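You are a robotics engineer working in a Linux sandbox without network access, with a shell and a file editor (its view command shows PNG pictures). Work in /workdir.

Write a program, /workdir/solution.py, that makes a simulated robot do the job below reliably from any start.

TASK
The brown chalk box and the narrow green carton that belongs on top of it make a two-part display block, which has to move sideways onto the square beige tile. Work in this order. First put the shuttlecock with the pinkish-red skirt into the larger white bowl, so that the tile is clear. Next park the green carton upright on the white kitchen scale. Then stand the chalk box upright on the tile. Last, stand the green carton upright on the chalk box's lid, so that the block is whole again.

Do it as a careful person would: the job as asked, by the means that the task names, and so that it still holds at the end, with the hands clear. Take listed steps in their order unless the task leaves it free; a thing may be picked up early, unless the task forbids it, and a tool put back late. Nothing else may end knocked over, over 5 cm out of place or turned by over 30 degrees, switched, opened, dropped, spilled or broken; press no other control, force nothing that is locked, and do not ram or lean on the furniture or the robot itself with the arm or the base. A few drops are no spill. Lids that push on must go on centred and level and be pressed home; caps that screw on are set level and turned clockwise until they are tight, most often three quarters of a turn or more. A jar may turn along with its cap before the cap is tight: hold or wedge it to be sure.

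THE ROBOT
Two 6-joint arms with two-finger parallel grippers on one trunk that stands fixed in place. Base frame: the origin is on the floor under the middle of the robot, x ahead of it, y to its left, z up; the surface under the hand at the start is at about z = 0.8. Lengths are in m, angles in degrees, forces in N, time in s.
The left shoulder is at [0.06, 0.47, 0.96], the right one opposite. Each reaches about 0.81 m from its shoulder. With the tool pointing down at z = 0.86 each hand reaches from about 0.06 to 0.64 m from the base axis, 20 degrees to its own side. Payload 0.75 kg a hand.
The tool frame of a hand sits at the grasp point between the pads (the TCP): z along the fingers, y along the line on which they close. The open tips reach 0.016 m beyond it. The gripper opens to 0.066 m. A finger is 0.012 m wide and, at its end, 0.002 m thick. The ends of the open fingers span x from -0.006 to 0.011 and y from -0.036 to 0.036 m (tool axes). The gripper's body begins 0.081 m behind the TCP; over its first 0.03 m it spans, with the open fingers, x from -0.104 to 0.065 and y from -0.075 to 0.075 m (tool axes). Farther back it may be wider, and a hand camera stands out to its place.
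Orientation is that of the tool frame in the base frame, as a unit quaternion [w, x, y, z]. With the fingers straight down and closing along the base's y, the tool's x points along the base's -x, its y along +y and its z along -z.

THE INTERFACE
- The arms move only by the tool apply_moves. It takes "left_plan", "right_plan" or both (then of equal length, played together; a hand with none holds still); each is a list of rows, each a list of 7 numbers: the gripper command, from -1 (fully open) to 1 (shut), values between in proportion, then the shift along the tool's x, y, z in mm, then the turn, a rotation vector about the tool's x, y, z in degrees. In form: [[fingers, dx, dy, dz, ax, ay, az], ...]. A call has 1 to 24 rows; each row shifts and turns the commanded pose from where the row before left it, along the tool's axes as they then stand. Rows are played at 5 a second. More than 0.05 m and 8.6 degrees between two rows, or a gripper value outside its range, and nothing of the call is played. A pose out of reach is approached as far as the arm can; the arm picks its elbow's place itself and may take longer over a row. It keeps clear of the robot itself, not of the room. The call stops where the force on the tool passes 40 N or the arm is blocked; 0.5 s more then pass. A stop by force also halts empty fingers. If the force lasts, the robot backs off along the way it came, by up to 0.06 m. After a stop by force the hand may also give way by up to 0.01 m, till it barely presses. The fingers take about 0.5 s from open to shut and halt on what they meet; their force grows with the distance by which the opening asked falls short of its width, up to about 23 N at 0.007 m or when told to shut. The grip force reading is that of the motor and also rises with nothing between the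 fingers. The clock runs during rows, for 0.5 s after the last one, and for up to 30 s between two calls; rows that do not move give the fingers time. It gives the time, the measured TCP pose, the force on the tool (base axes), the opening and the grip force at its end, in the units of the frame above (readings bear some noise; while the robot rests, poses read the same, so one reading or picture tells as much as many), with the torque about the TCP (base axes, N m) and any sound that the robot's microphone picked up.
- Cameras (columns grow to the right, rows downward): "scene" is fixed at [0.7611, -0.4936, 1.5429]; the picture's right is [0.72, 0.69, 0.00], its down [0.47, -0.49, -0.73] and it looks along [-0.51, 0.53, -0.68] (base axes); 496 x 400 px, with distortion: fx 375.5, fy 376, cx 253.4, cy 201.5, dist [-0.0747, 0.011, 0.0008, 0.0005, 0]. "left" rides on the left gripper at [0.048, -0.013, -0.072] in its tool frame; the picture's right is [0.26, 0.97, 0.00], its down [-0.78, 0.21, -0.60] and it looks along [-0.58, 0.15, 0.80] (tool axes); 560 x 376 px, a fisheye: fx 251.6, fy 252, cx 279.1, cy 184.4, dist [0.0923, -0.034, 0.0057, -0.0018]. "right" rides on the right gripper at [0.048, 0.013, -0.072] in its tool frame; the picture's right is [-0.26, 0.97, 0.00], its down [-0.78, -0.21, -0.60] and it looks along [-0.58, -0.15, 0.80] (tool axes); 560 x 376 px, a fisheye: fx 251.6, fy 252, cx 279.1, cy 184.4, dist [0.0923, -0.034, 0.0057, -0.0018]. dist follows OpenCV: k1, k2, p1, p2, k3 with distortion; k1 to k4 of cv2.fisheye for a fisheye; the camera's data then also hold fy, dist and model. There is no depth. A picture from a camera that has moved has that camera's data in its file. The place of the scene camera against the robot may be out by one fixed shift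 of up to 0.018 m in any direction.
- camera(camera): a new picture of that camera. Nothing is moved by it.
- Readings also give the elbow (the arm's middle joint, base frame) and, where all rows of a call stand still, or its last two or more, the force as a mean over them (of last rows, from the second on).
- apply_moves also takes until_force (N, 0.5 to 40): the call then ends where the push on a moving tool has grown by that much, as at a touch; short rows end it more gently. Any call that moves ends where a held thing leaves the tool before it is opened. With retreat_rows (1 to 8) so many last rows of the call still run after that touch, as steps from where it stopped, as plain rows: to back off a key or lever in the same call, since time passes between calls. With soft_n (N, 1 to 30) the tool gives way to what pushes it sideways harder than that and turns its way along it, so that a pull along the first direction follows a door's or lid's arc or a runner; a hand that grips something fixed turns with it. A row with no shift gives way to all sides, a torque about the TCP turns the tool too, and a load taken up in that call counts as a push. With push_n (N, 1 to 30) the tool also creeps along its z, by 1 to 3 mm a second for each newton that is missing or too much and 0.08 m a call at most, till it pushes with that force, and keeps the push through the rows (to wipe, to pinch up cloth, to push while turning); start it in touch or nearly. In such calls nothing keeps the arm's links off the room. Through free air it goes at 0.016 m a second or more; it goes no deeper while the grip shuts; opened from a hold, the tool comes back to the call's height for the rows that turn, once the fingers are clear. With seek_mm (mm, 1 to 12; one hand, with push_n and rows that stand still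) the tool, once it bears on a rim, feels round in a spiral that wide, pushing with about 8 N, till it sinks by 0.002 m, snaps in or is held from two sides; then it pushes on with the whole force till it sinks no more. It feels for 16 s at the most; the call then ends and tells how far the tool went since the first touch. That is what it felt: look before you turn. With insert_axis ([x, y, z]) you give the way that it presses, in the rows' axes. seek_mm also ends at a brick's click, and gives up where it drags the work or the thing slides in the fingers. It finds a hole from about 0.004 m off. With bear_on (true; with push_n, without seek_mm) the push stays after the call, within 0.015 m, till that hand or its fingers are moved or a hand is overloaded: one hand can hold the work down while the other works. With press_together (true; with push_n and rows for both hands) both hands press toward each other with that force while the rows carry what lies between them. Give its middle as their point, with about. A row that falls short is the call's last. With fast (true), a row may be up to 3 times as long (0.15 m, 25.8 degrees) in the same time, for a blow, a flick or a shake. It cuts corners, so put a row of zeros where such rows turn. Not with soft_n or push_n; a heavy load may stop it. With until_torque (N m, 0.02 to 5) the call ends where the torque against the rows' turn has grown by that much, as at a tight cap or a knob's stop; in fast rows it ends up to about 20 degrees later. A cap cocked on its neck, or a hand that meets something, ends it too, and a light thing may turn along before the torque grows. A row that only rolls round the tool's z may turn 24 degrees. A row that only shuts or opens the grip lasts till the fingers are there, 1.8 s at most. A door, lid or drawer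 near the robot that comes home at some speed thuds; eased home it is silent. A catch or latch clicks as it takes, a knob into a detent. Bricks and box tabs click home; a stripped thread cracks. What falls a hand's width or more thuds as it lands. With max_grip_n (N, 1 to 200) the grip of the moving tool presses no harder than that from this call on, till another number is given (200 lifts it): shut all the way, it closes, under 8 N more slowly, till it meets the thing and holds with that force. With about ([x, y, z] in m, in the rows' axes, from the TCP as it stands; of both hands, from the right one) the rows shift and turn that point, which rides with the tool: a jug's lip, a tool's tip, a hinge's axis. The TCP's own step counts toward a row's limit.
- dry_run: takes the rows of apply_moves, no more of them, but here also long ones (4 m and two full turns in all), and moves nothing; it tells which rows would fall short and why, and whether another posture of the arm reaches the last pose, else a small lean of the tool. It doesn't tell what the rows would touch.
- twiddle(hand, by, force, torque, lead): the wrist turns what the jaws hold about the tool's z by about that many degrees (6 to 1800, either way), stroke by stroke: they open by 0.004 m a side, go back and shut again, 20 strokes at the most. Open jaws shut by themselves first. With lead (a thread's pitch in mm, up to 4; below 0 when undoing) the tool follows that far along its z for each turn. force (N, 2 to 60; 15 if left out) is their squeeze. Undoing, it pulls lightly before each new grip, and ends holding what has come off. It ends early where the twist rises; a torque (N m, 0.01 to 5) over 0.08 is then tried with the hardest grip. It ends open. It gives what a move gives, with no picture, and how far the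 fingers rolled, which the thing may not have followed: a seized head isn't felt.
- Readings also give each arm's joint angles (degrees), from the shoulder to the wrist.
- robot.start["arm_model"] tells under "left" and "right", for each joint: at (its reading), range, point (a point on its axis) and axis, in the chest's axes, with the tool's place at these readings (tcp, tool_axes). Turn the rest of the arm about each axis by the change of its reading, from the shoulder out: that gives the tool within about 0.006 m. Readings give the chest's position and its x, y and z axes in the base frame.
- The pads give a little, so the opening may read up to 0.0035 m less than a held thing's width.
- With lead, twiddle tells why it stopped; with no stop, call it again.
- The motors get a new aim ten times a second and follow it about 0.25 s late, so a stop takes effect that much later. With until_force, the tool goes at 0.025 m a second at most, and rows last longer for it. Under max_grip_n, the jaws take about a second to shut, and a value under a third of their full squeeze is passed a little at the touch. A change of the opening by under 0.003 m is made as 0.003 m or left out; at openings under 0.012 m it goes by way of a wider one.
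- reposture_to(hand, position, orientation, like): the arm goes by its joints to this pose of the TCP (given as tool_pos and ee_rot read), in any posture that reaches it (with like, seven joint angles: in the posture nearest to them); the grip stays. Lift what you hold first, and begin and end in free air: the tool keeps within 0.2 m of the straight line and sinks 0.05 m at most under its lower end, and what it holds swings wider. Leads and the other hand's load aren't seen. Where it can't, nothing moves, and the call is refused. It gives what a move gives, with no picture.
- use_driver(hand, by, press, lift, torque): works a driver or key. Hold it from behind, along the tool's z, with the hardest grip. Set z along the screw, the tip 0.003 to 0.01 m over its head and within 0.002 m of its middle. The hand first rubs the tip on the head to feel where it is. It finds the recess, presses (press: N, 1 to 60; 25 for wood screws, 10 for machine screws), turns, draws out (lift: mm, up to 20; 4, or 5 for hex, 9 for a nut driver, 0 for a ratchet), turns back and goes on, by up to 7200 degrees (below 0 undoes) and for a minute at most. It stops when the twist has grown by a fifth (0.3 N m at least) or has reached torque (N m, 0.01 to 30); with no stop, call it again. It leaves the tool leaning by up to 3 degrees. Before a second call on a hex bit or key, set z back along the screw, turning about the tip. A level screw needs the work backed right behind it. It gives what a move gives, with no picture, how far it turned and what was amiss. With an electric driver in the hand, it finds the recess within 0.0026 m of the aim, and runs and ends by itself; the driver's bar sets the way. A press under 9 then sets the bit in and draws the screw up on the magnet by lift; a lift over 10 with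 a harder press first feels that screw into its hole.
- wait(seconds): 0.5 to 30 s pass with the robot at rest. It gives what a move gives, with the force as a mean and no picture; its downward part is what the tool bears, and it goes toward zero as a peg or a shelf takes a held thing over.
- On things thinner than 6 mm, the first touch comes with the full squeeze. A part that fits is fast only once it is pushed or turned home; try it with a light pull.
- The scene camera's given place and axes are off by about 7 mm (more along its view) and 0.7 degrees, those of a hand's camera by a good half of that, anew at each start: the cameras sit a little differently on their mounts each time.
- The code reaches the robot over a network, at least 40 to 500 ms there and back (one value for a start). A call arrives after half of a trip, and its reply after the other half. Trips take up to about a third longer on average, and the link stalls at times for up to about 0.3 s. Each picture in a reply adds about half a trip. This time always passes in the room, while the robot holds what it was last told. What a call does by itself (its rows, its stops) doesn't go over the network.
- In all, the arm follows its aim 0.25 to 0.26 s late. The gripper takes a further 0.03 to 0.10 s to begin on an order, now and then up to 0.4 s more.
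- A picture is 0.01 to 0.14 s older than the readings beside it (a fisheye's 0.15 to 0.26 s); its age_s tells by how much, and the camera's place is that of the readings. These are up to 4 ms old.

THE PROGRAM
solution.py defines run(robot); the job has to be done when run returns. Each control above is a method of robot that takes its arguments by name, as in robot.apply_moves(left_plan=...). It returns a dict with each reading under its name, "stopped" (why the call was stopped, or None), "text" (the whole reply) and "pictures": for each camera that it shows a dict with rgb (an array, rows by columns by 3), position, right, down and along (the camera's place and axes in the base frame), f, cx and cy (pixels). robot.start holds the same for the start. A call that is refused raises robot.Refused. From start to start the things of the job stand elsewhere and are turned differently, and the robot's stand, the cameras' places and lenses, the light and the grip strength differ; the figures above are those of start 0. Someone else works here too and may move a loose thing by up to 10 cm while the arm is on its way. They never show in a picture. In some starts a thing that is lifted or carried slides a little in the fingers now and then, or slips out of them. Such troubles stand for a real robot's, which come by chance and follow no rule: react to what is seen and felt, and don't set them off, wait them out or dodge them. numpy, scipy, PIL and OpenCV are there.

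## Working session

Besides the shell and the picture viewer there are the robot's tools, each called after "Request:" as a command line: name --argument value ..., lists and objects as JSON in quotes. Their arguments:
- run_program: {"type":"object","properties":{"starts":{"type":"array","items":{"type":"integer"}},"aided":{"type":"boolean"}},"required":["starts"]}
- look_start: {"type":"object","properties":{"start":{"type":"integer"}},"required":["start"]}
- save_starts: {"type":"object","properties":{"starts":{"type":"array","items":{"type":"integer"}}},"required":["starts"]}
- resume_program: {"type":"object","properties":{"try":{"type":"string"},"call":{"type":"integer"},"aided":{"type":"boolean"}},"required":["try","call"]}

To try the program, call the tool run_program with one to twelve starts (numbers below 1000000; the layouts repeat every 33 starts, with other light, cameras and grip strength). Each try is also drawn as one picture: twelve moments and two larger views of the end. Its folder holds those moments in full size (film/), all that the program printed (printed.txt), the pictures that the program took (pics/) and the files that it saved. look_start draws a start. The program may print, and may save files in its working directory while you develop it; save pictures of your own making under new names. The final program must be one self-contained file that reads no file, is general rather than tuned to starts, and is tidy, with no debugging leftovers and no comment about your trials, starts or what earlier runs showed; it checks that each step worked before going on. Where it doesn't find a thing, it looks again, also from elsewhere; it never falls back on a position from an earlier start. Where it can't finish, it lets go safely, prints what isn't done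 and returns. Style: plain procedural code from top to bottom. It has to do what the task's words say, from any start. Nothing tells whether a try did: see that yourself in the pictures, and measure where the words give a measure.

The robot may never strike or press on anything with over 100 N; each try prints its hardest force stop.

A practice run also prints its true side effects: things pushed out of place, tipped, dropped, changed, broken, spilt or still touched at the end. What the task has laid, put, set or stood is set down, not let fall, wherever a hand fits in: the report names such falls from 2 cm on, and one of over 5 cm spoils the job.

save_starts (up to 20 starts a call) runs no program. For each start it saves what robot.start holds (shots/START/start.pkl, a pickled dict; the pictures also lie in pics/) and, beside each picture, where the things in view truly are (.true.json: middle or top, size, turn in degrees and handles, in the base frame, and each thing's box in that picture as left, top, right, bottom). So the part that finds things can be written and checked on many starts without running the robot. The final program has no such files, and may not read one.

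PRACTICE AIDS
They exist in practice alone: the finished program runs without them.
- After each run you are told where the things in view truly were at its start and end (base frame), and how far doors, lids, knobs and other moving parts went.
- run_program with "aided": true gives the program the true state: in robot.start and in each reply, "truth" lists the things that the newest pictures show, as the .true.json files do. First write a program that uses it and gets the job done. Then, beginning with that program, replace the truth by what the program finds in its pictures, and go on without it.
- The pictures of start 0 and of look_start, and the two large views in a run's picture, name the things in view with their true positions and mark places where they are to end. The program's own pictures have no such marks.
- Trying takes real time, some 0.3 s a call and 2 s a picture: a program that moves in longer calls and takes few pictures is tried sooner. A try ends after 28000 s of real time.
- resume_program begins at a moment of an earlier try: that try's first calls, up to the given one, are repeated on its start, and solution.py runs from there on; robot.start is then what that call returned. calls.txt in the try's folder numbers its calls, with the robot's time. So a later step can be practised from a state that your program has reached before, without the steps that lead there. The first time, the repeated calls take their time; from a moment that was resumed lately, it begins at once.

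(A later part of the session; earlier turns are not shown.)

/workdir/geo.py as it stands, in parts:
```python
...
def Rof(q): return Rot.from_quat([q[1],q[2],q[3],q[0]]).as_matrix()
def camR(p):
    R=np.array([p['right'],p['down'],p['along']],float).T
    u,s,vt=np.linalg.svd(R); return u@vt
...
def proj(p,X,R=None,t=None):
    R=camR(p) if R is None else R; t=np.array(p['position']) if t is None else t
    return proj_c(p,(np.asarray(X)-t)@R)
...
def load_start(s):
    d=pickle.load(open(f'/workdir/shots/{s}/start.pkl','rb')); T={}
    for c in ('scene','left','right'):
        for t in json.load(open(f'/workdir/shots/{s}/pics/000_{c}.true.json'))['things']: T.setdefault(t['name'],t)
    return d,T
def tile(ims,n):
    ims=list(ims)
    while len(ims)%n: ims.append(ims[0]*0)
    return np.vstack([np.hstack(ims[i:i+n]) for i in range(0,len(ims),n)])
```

View /workdir/v/a.png

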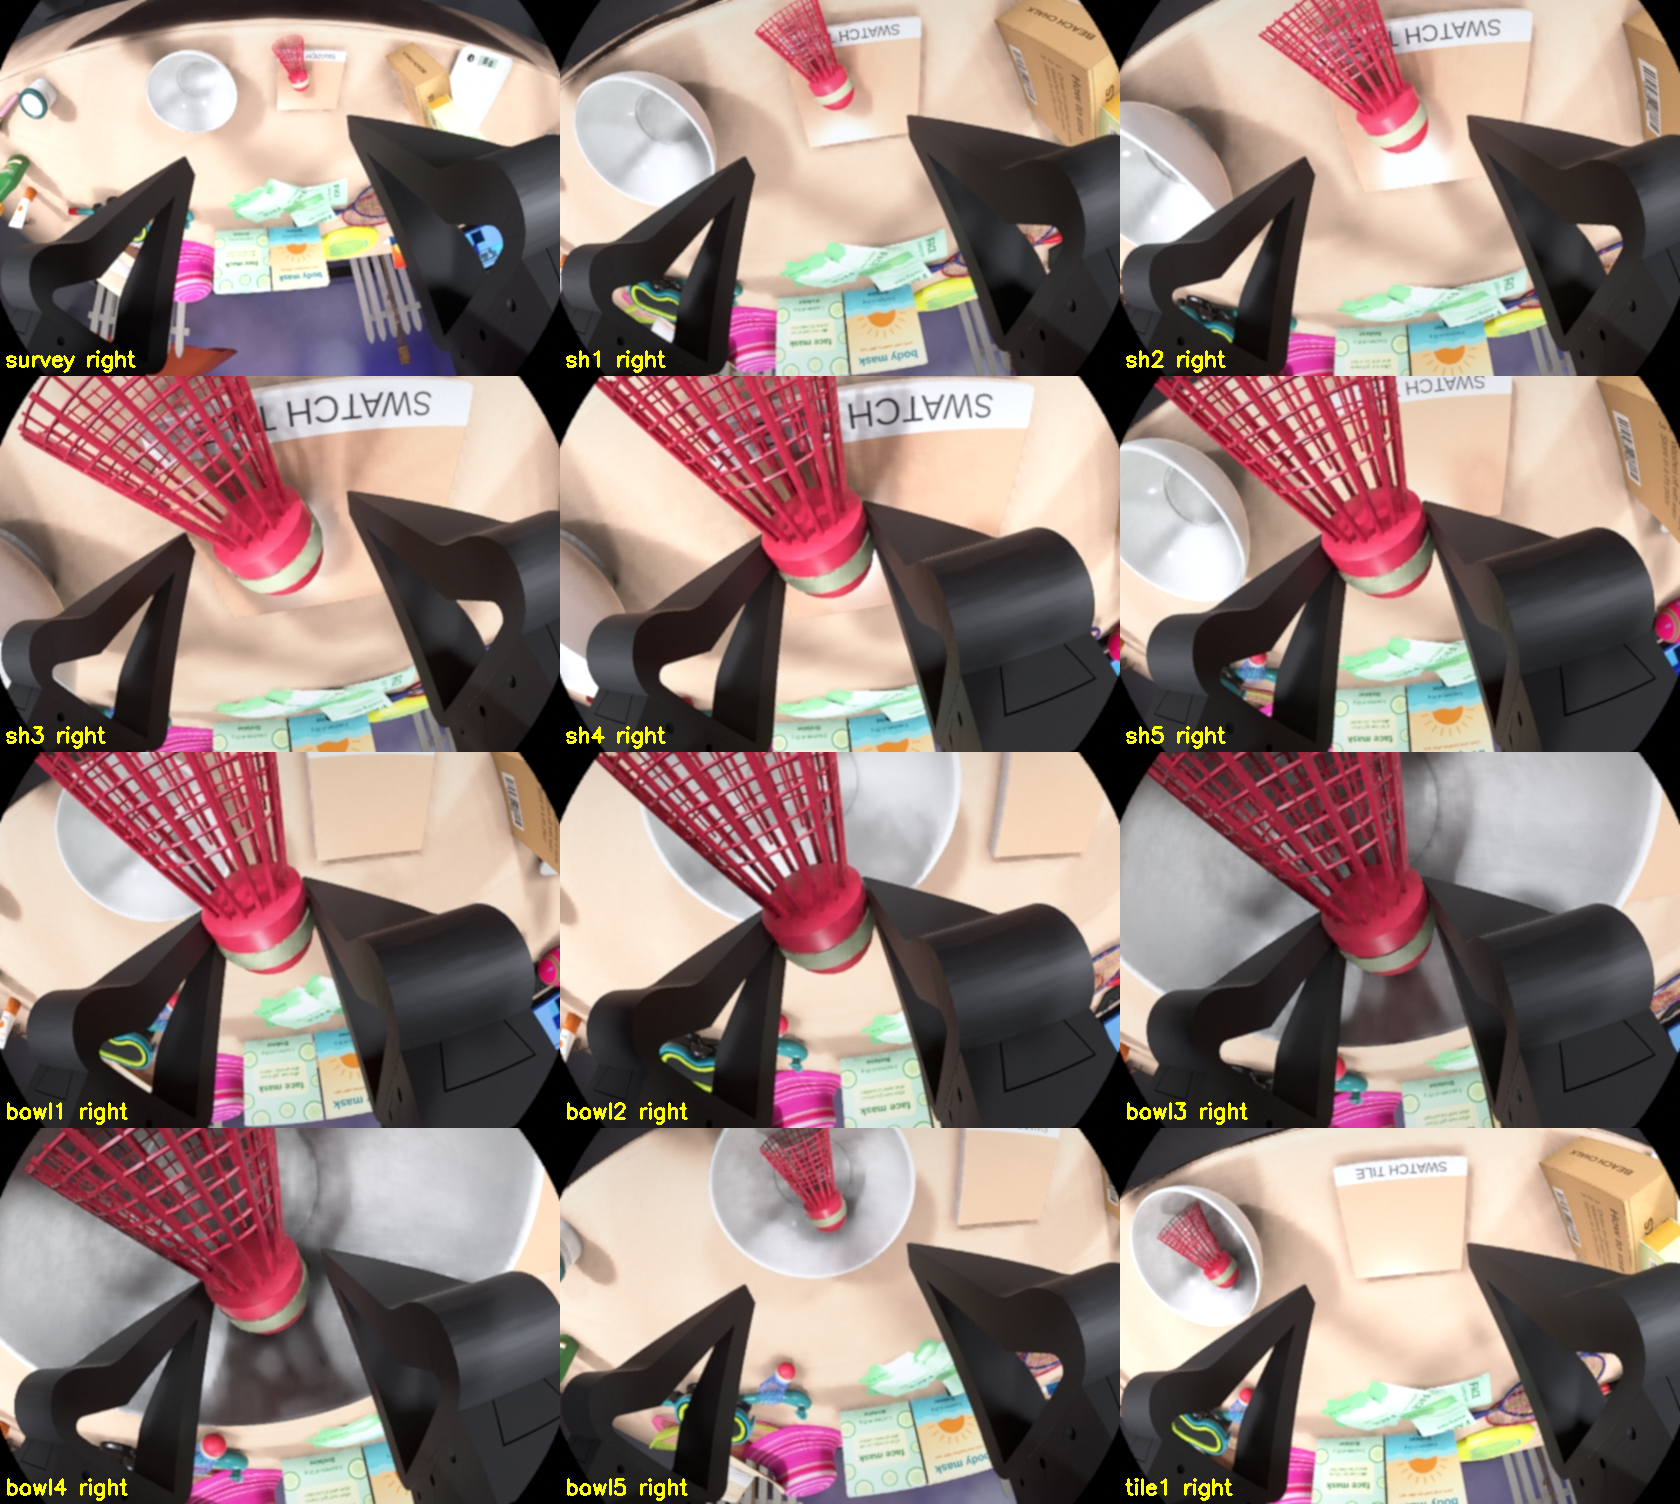

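View /workdir/v/b.png

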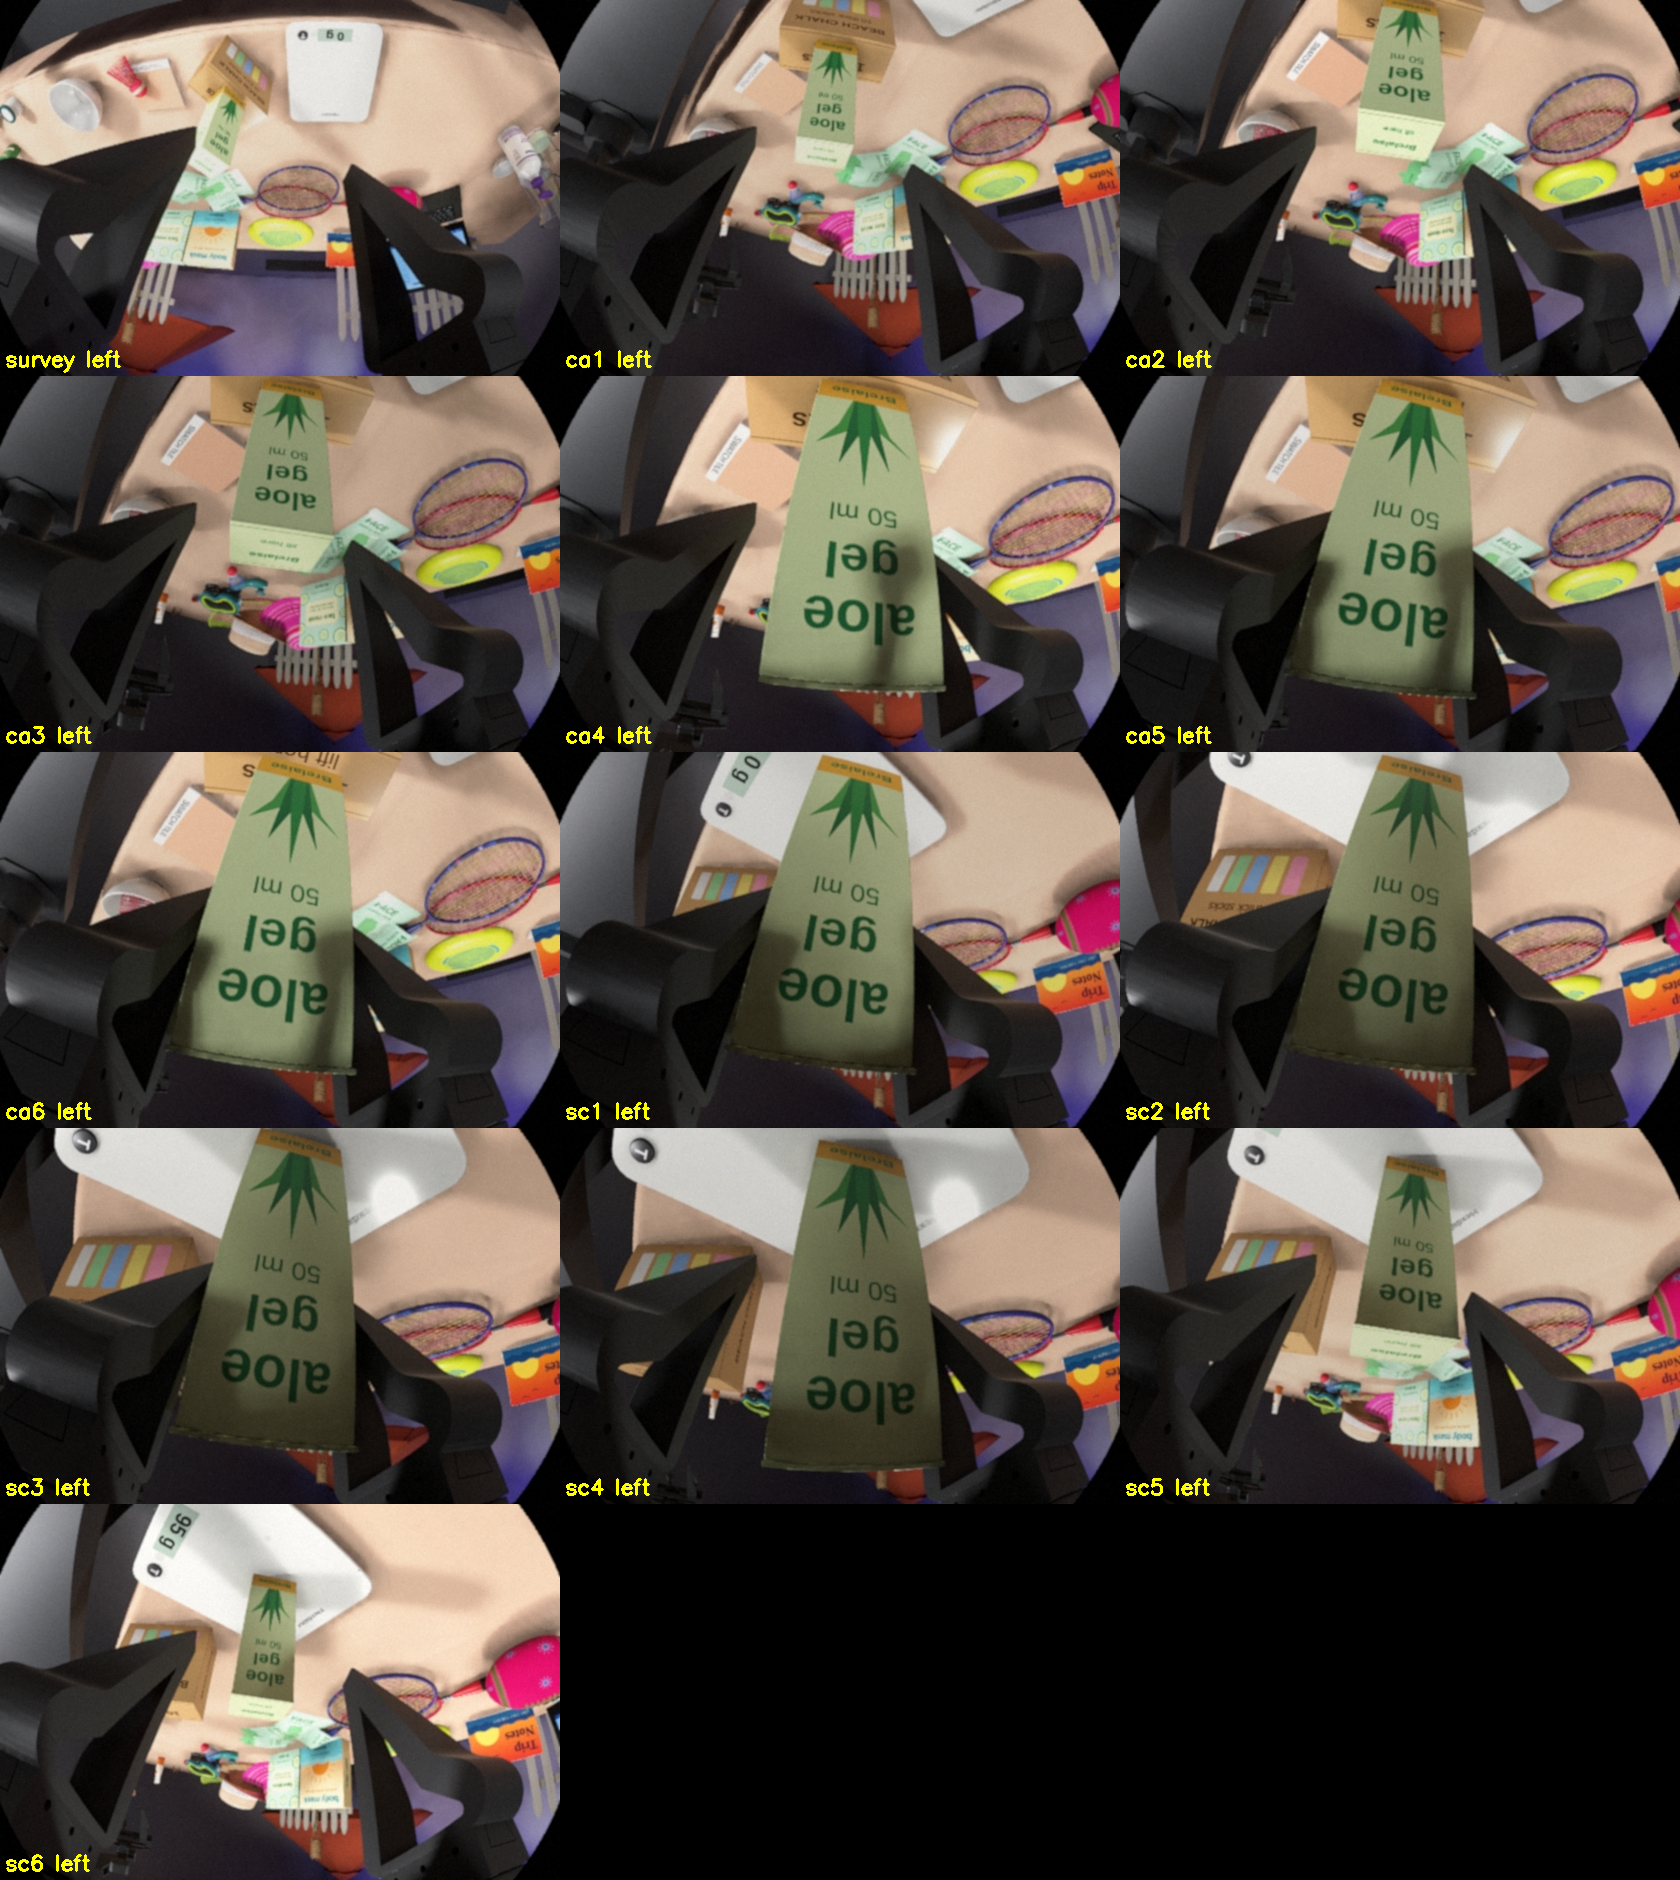

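View /workdir/v/c.png

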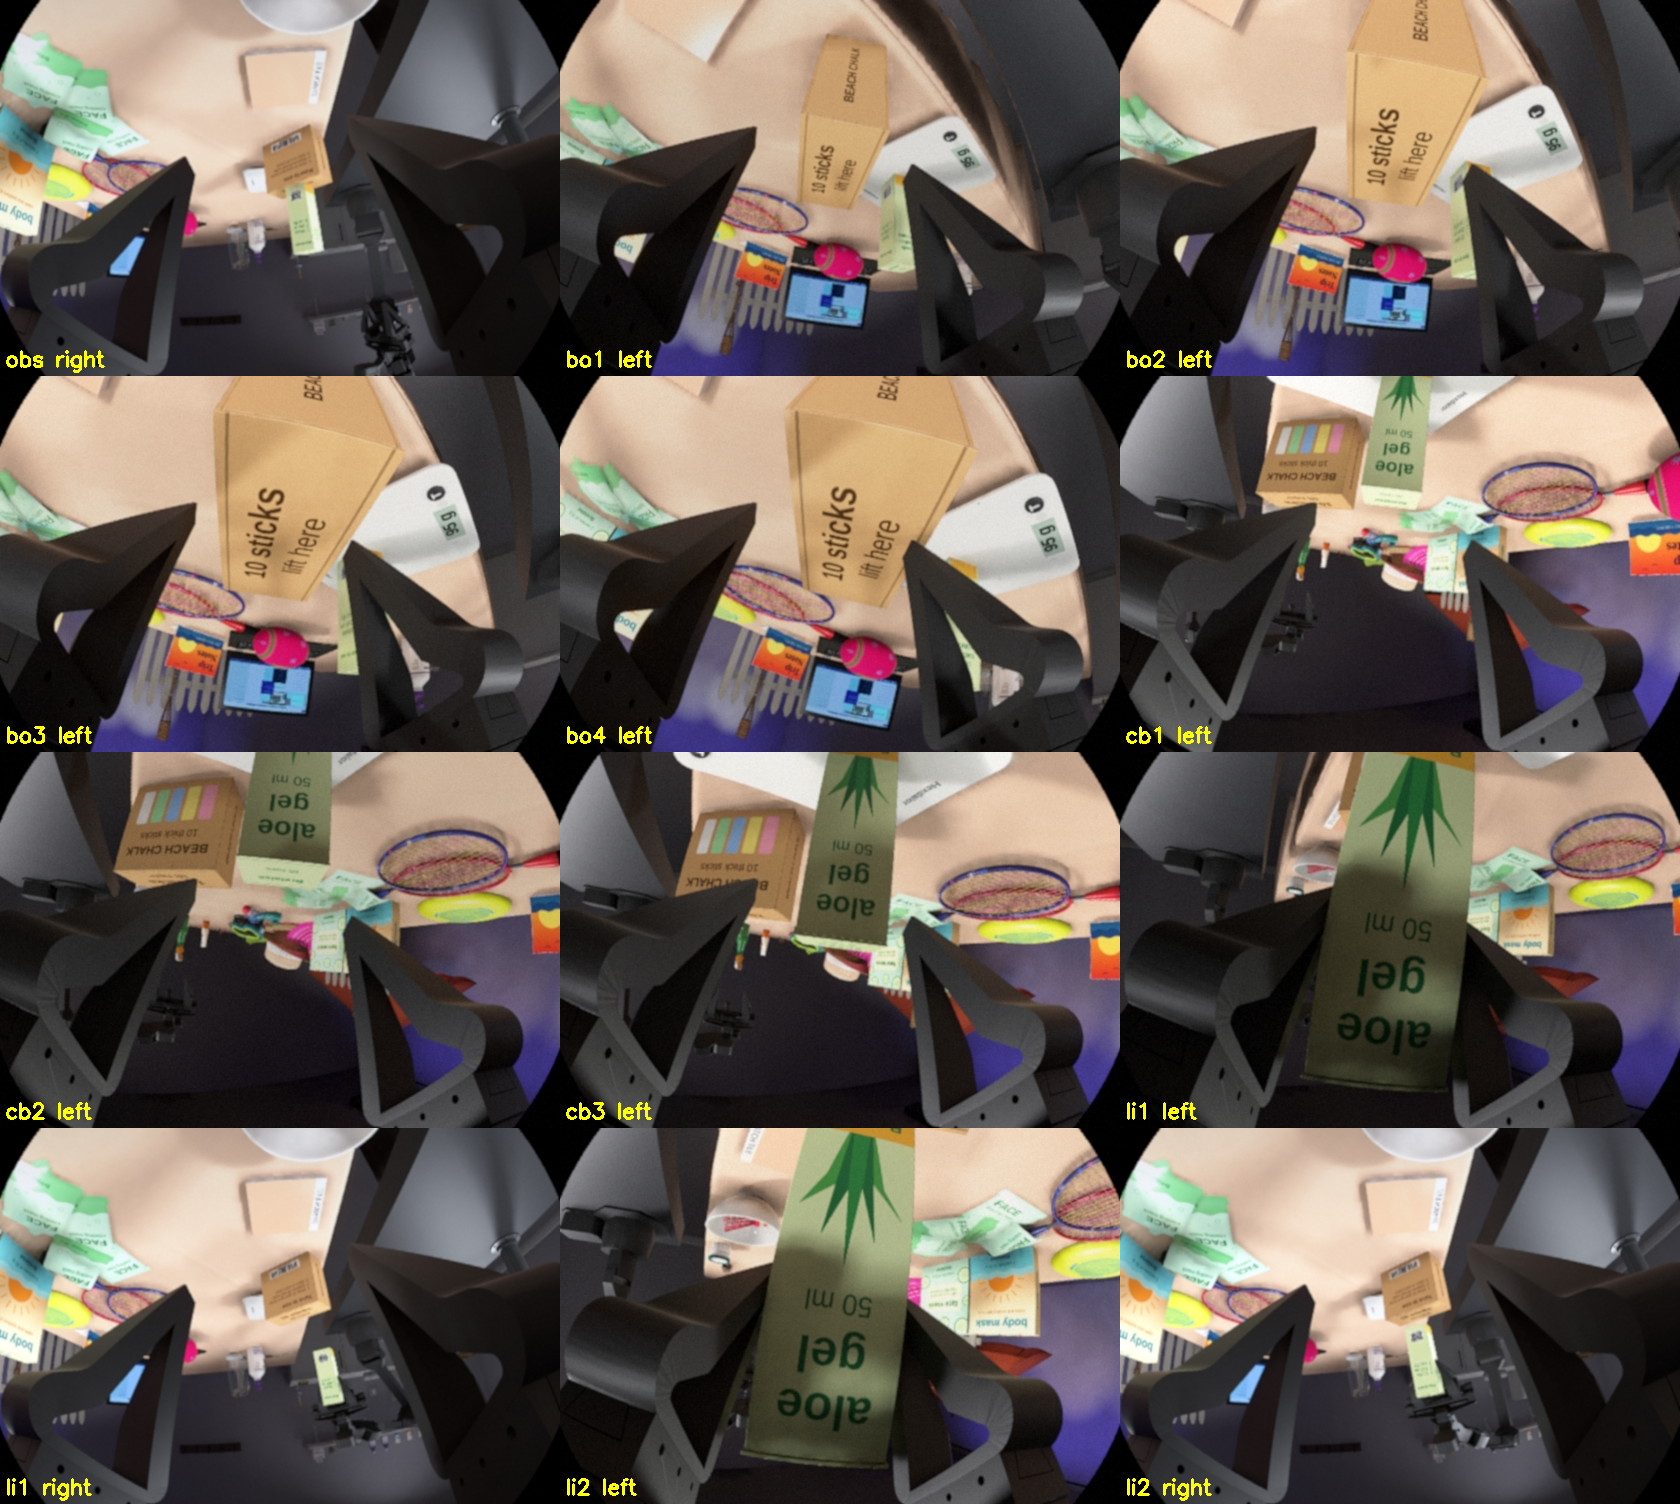

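```bash
cd /workdir; cat > e4.py <<'E'
from geo import *
from scipy.optimize import least_squares
from scipy.ndimage import map_coordinates
np.set_printoptions(precision=2,suppress=True,linewidth=200)
V=[]
for s in range(20):
    d,T=load_start(s)
    for cam in('left','right'):
        p=d['pictures'][cam]; R=Rof(d[cam+'_ee_rot']); sg=-1 if cam=='left' else 1
        V.append(dict(p=p,Rc=R.T@camR(p),c0=np.array([.048,sg*.013,-.0725]),g=cv2.GaussianBlur(p['rgb'].max(2).astype(np.float32),(0,0),.7),c=np.zeros(3),w=np.zeros(3),s=s,cam=cam))
# near line: (x,y) at z=16 and z=-10 ; far line: x at z=16 and z=-25 ; tip
def model(g):
    P=[];D=[];K=[]
    for s in(1,-1):
        N1=[g[0],s*g[1],-8];N0=[g[2],s*g[3],16];A=[g[2],s*33,16];B=[g[4],s*33,16];F=[g[5],s*33,-20]
        for k,(a,b,n,lo,hi) in enumerate(((N1,N0,12,0,.93),(A,B,5,.25,.75),(B,F,12,.05,1))):
            a,b=np.array(a)/1e3,np.array(b)/1e3
            for t in np.linspace(lo,hi,n): P.append(a+t*(b-a));D.append((b-a)*s);K.append(k)
    return np.array(P),np.array(D),np.array(K)
def pr(v,P,c,w): return proj(v['p'],P,Rot.from_rotvec(w,degrees=True).as_matrix()@v['Rc'],v['c0']+c/1e3)
def match(v,g,rad):
    P,D,K=model(g); uv=pr(v,P,v['c'],v['w']); t=pr(v,P+D*.01,v['c'],v['w'])-uv; t/=np.linalg.norm(t,axis=1)[:,None]; n=np.c_[t[:,1],-t[:,0]]
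    o=np.arange(-rad,rad+.1,.25); q=uv[:,None]+n[:,None]*o[:,None]
    pf=np.clip(map_coordinates(v['g'],[q[...,1],q[...,0]],order=1),0,255)
    dd=np.gradient(pf,axis=1)*SG
    i=np.argmax(dd*np.exp(-.5*(o/rad)**2),1); ok=dd[np.arange(len(i)),i]>4
    v['m']=(uv+n*o[i][:,None],n,ok)
def res(v,g,c,w):
    q,n,ok=v['m']; return ((pr(v,model(g)[0],c,w)-q)*n).sum(1)*ok
SG=1
g=np.array([14,43,4,35,-3.5,-8.])
v=V[1*2]; P,D,K=model(g); uv=pr(v,P,v['c'],v['w']); t=pr(v,P+D*.01,v['c'],v['w'])-uv; n=np.c_[t[:,1],-t[:,0]]; n/=np.linalg.norm(n,axis=1)[:,None]
a=uv+n*20;b=uv-n*20; SG=np.sign((v['g'][a[:,1].astype(int),a[:,0].astype(int)]-v['g'][b[:,1].astype(int),b[:,0].astype(int)]).mean()); print(SG)
for it,rad in enumerate([28,22,14,8,5,4,3,3]):
    for v in V: match(v,g,rad)
    def allres(x):
        out=[]; Pm=model(x[:6])[0]
        for i,v in enumerate(V):
            c,w=x[6+6*i:9+6*i],x[9+6*i:12+6*i]; q,n,ok=v['m']
            r=((pr(v,Pm,c,w)-q)*n).sum(1)*ok; sc=max(.5,rad/5)
            out+=[np.sign(r)*np.sqrt(np.log1p((r/sc)**2)),c/2.5,w/.25]
        return np.concatenate(out)
    from scipy.sparse import lil_matrix
    m=len(P)+6; Sp=lil_matrix((m*len(V),6+6*len(V)))
    Sp[:,:6]=1
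    for i in range(len(V)): Sp[m*i:m*i+m,6+6*i:12+6*i]=1
    r=least_squares(allres,np.concatenate([g]+[np.r_[v['c'],v['w']] for v in V]),jac_sparsity=Sp,max_nfev=25)
    g=r.x[:6]
    for i,v in enumerate(V): v['c'],v['w']=r.x[6+6*i:9+6*i],r.x[9+6*i:12+6*i]
    print(it,g,np.median([np.abs(res(v,g,v['c'],v['w'])).mean() for v in V]))
C=np.array([np.r_[v['c'],v['w']] for v in V]); print(C.mean(0),C.std(0),np.abs(C).max(0)); print(C[0::2].mean(0),C[1::2].mean(0))
RS=np.array([res(v,g,v['c'],v['w']) for v in V]); print(np.median(RS[0::2],0)); print(np.median(RS[1::2],0)); print(np.abs(RS).mean(1))
ims=[]
for v in V[:6]:
    im=cv2.resize(v['p']['rgb'][60:280,100:460,::-1],None,fx=2,fy=2,interpolation=cv2.INTER_CUBIC)
    for u in pr(v,model(g)[0],v['c'],v['w']): cv2.circle(im,tuple(np.int32((u-[100,60]+.5)*2)),1,(0,0,255),-1)
    ims.append(im)
cv2.imwrite('v/a.png',tile(ims,2))
E
time python3 e4.py
```

```text
-1.0
0 [14.3  40.57  9.16 28.27 -1.57 -8.01] 0.9723339131668949
1 [14.07 42.54  9.35 31.26 -1.5  -7.97] 0.9291487827781633
2 [14.11 42.    9.19 31.88 -1.48 -8.02] 0.6031825495671586
3 [14.38 41.06  9.32 31.33 -1.42 -8.08] 0.47049006464108856
4 [14.67 40.01  9.41 30.95 -1.37 -8.1 ] 0.3872673630814333
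5 [14.81 39.51  9.58 30.31 -1.36 -8.09] 0.33660459339163884
6 [14.97 38.96  9.63 30.12 -1.35 -8.07] 0.2940942828949259
7 [14.98 38.92  9.66 29.97 -1.34 -8.07] 0.2768426229109279
[-0.    0.55 -0.81 -0.01 -0.01 -0.01] [3.31 1.93 3.49 0.56 0.09 0.31] [8.17 6.8  9.84 0.83 0.22 0.67]
[-0.42  1.13 -1.06  0.52 -0.02 -0.25] [ 0.41 -0.02 -0.55 -0.54  0.01  0.23]
[-0.02 -0.    0.    0.01  0.01  0.02  0.06  0.02  0.02 -0.03 -0.2   0.   -0.04 -0.02 -0.02 -0.11 -0.05 -0.24 -0.22 -0.04 -0.02  0.01  0.01  0.02  0.02  0.24  0.19  0.2   0.26 -0.09 -0.09 -0.01  0.02
 -0.    0.02  0.04  0.13  0.05 -0.11  0.    0.    0.21  0.27  0.25  0.48  0.25  0.69  0.53  0.42  0.26  0.02 -0.19 -0.28 -0.49 -0.73 -0.98 -1.03 -1.39]
[-0.09  0.02  0.02 -0.04  0.03  0.05  0.04  0.04  0.03 -0.32  0.    0.    0.19  0.21  0.34  0.46  0.35  0.74  0.53  0.29  0.23  0.02 -0.21 -0.48 -0.72 -0.78 -1.13 -1.47 -1.75  0.02  0.    0.01  0.02
  0.02  0.    0.03  0.02  0.02  0.   -0.26  0.   -0.07 -0.04 -0.04 -0.2  -0.13 -0.22 -0.22 -0.12 -0.02 -0.    0.    0.02  0.24  0.23  0.24  0.26  0.25]
[0.25 0.3  0.24 0.32 0.18 0.33 0.3  0.26 0.33 0.32 0.23 0.28 0.31 0.24 0.2  0.31 0.26 0.33 0.3  0.28 0.27 0.35 0.23 0.25 0.41 0.3  0.24 0.27 0.21 0.23 0.3  0.34 0.23 0.28 0.3  0.37 0.28 0.23 0.25
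 0.21]
real	0m5.040s
user	0m4.916s
sys	0m0.186s
```

View /workdir/v/a.png

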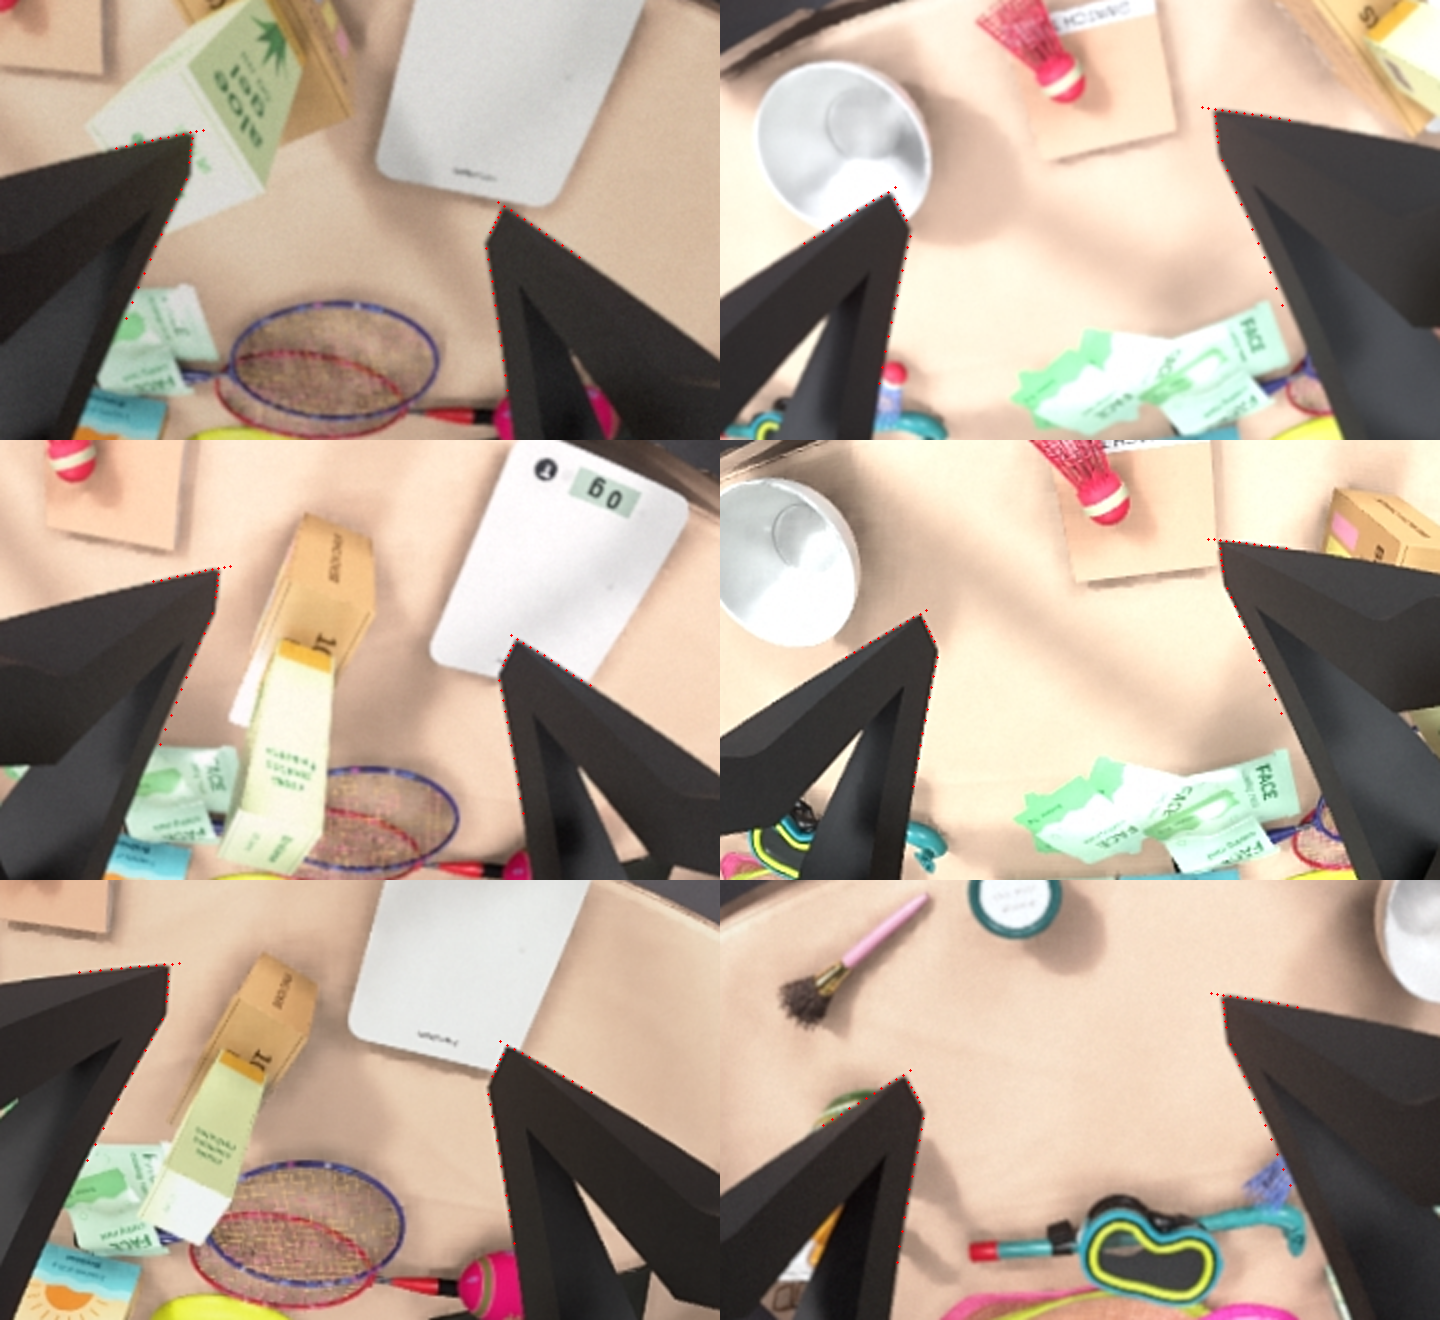

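```bash
cd /workdir; python3 - <<'E'
s=open('e4.py').read()
s=s.replace("N1=[g[0],s*g[1],-8];N0=[g[2],s*g[3],16];A=[g[2],s*33,16];B=[g[4],s*33,16];F=[g[5],s*33,-20]","N1=[g[0],s*g[1],-8];N0=[g[2],s*g[3],g[7]];A=[g[2],s*g[8],g[7]];B=[g[4],s*g[8],g[7]];F=[g[5],s*g[6],-20]")
s=s.replace("g=np.array([14,43,4,35,-3.5,-8.])","g=np.array([14,43,7,35,-1.5,-8.,33,16,33]); NG=9")
s=s.replace("model(x[:6])","model(x[:NG])").replace("x[6+6*i:9+6*i],x[9+6*i:12+6*i]","x[NG+6*i:NG+3+6*i],x[NG+3+6*i:NG+6+6*i]").replace("6+6*len(V)","NG+6*len(V)").replace("Sp[:,:6]","Sp[:,:NG]").replace("6+6*i:12+6*i]=1","NG+6*i:NG+6+6*i]=1").replace("r.x[:6]","r.x[:NG]").replace("r.x[6+6*i:9+6*i],r.x[9+6*i:12+6*i]","r.x[NG+6*i:NG+3+6*i],r.x[NG+3+6*i:NG+6+6*i]").replace("max_nfev=25","max_nfev=200,x_scale='jac'").replace("(N1,N0,12,0,.93)","(N1,N0,12,0,.85)")
open('e4.py','w').write(s)
E
time python3 e4.py
```

```text
-1.0
0 [15.03 38.45 12.45 31.38  3.78 -6.68 32.4   7.01 29.49] 0.4850485718168337
1 [16.29 35.18 13.87 30.23  5.61 -3.2  30.65  3.71 28.19] 0.30884086490063994
2 [16.37 34.73 14.16 30.16  6.09 -2.5  30.26  2.9  27.88] 0.23037138988710457
3 [16.45 34.47 14.26 30.01  6.2  -2.23 30.13  2.72 27.8 ] 0.18013131280835334
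4 [16.52 34.25 14.36 29.91  6.3  -2.01 30.03  2.52 27.72] 0.14934978282416167
5 [16.56 34.11 14.45 29.86  6.43 -1.76 29.9   2.27 27.63] 0.12997238352885981
6 [16.58 34.06 14.49 29.8   6.49 -1.72 29.88  2.2  27.6 ] 0.11383692431080455
7 [16.61 33.9  14.59 29.69  6.59 -1.5  29.77  1.98 27.53] 0.1060079202173165
[-0.    0.47  0.    0.01 -0.   -0.03] [3.01 2.42 2.95 0.13 0.06 0.2 ] [7.5  7.23 7.85 0.3  0.16 0.46]
[-0.37  2.3  -0.26 -0.01 -0.02 -0.06] [ 0.37 -1.35  0.26  0.03  0.02  0.01]
[ 0.01  0.   -0.01  0.    0.01 -0.01 -0.01 -0.01 -0.01 -0.01 -0.02 -0.03 -0.01  0.03  0.   -0.    0.02 -0.02 -0.02 -0.01  0.    0.03  0.   -0.    0.   -0.    0.01  0.01  0.03  0.01  0.01  0.02  0.
  0.01  0.01 -0.    0.03 -0.   -0.01  0.    0.02 -0.11 -0.01  0.01 -0.01  0.01  0.   -0.    0.   -0.    0.    0.    0.    0.    0.01  0.    0.    0.  ]
[ 0.02 -0.    0.04  0.01 -0.02  0.01  0.01  0.   -0.01 -0.02  0.    0.   -0.   -0.    0.01  0.01  0.01 -0.    0.01  0.    0.    0.    0.    0.    0.01  0.    0.01  0.   -0.    0.02  0.02  0.01  0.
  0.    0.01 -0.   -0.   -0.   -0.01 -0.01 -0.    0.01  0.    0.02  0.01  0.01 -0.01 -0.02 -0.02 -0.01 -0.   -0.01 -0.01  0.   -0.   -0.    0.    0.01]
[0.07 0.12 0.12 0.08 0.09 0.19 0.09 0.1  0.17 0.13 0.09 0.1  0.11 0.16 0.11 0.1  0.09 0.09 0.12 0.14 0.13 0.12 0.08 0.08 0.16 0.12 0.13 0.09 0.08 0.09 0.12 0.14 0.12 0.09 0.09 0.12 0.09 0.08 0.11
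 0.1 ]
real	0m5.303s
user	0m5.166s
sys	0m0.168s
```

```bash
cd /workdir; python3 - <<'E'
s=open('e4.py').read()
s=s.replace("s*g[8]","s*33").replace("g=np.array([14,43,7,35,-1.5,-8.,33,16,33]); NG=9","g=np.array([10,41,8,35.5,-1.7,-14.,36,16.8]); NG=8")
open('e4.py','w').write(s)
E
time python3 e4.py | grep -v "^ "
```

```text
-1.0
0 [ 12.32  45.7    7.81  35.97  -1.47 -14.36  36.33  16.4 ] 0.8452958422280774
1 [ 13.17  45.45   8.15  35.22  -1.6  -14.43  36.37  16.63] 0.3463477631656582
2 [ 13.05  45.78   8.07  35.31  -1.64 -14.79  36.55  16.73] 0.25764312686056656
3 [ 13.03  45.88   8.02  35.36  -1.64 -14.92  36.62  16.79] 0.19403826979033045
4 [ 13.01  45.95   8.03  35.31  -1.66 -15.01  36.66  16.8 ] 0.15995365886208196
5 [ 13.    46.     8.01  35.35  -1.66 -15.05  36.68  16.8 ] 0.13128931139972938
6 [ 13.01  45.95   8.01  35.32  -1.66 -15.03  36.67  16.81] 0.11833549109171185
7 [ 13.03  45.88   8.01  35.36  -1.66 -15.03  36.67  16.79] 0.11520429613747406
[-0.    0.55  0.01 -0.01 -0.   -0.03] [3.58 1.91 3.53 0.15 0.09 0.21] [8.9  6.19 9.34 0.32 0.22 0.47]
[-0.43  0.23 -0.28  0.01 -0.03 -0.05] [ 0.43  0.87  0.29 -0.02  0.02 -0.01]
[-0.01 -0.   -0.01 -0.   -0.    0.   -0.   -0.01  0.   -0.02  0.02 -0.   -0.02  0.01  0.03  0.   -0.01 -0.   -0.    0.01  0.01  0.01  0.02  0.01 -0.01  0.01  0.01 -0.13 -0.   -0.02  0.   -0.    0.
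[ 0.03  0.01 -0.01  0.02 -0.01 -0.02  0.01 -0.01 -0.01 -0.   -0.   -0.01  0.03 -0.01 -0.    0.01  0.01  0.   -0.01 -0.    0.01  0.   -0.    0.    0.01 -0.   -0.   -0.02 -0.01 -0.01  0.    0.    0.
[0.09 0.11 0.08 0.09 0.13 0.17 0.08 0.1  0.15 0.11 0.1  0.13 0.14 0.15 0.09 0.1  0.11 0.12 0.11 0.12 0.14 0.12 0.12 0.1  0.16 0.12 0.12 0.11 0.1  0.11 0.16 0.12 0.12 0.1  0.09 0.16 0.12 0.12 0.11
real	0m3.359s
user	0m3.447s
sys	0m0.092s
```

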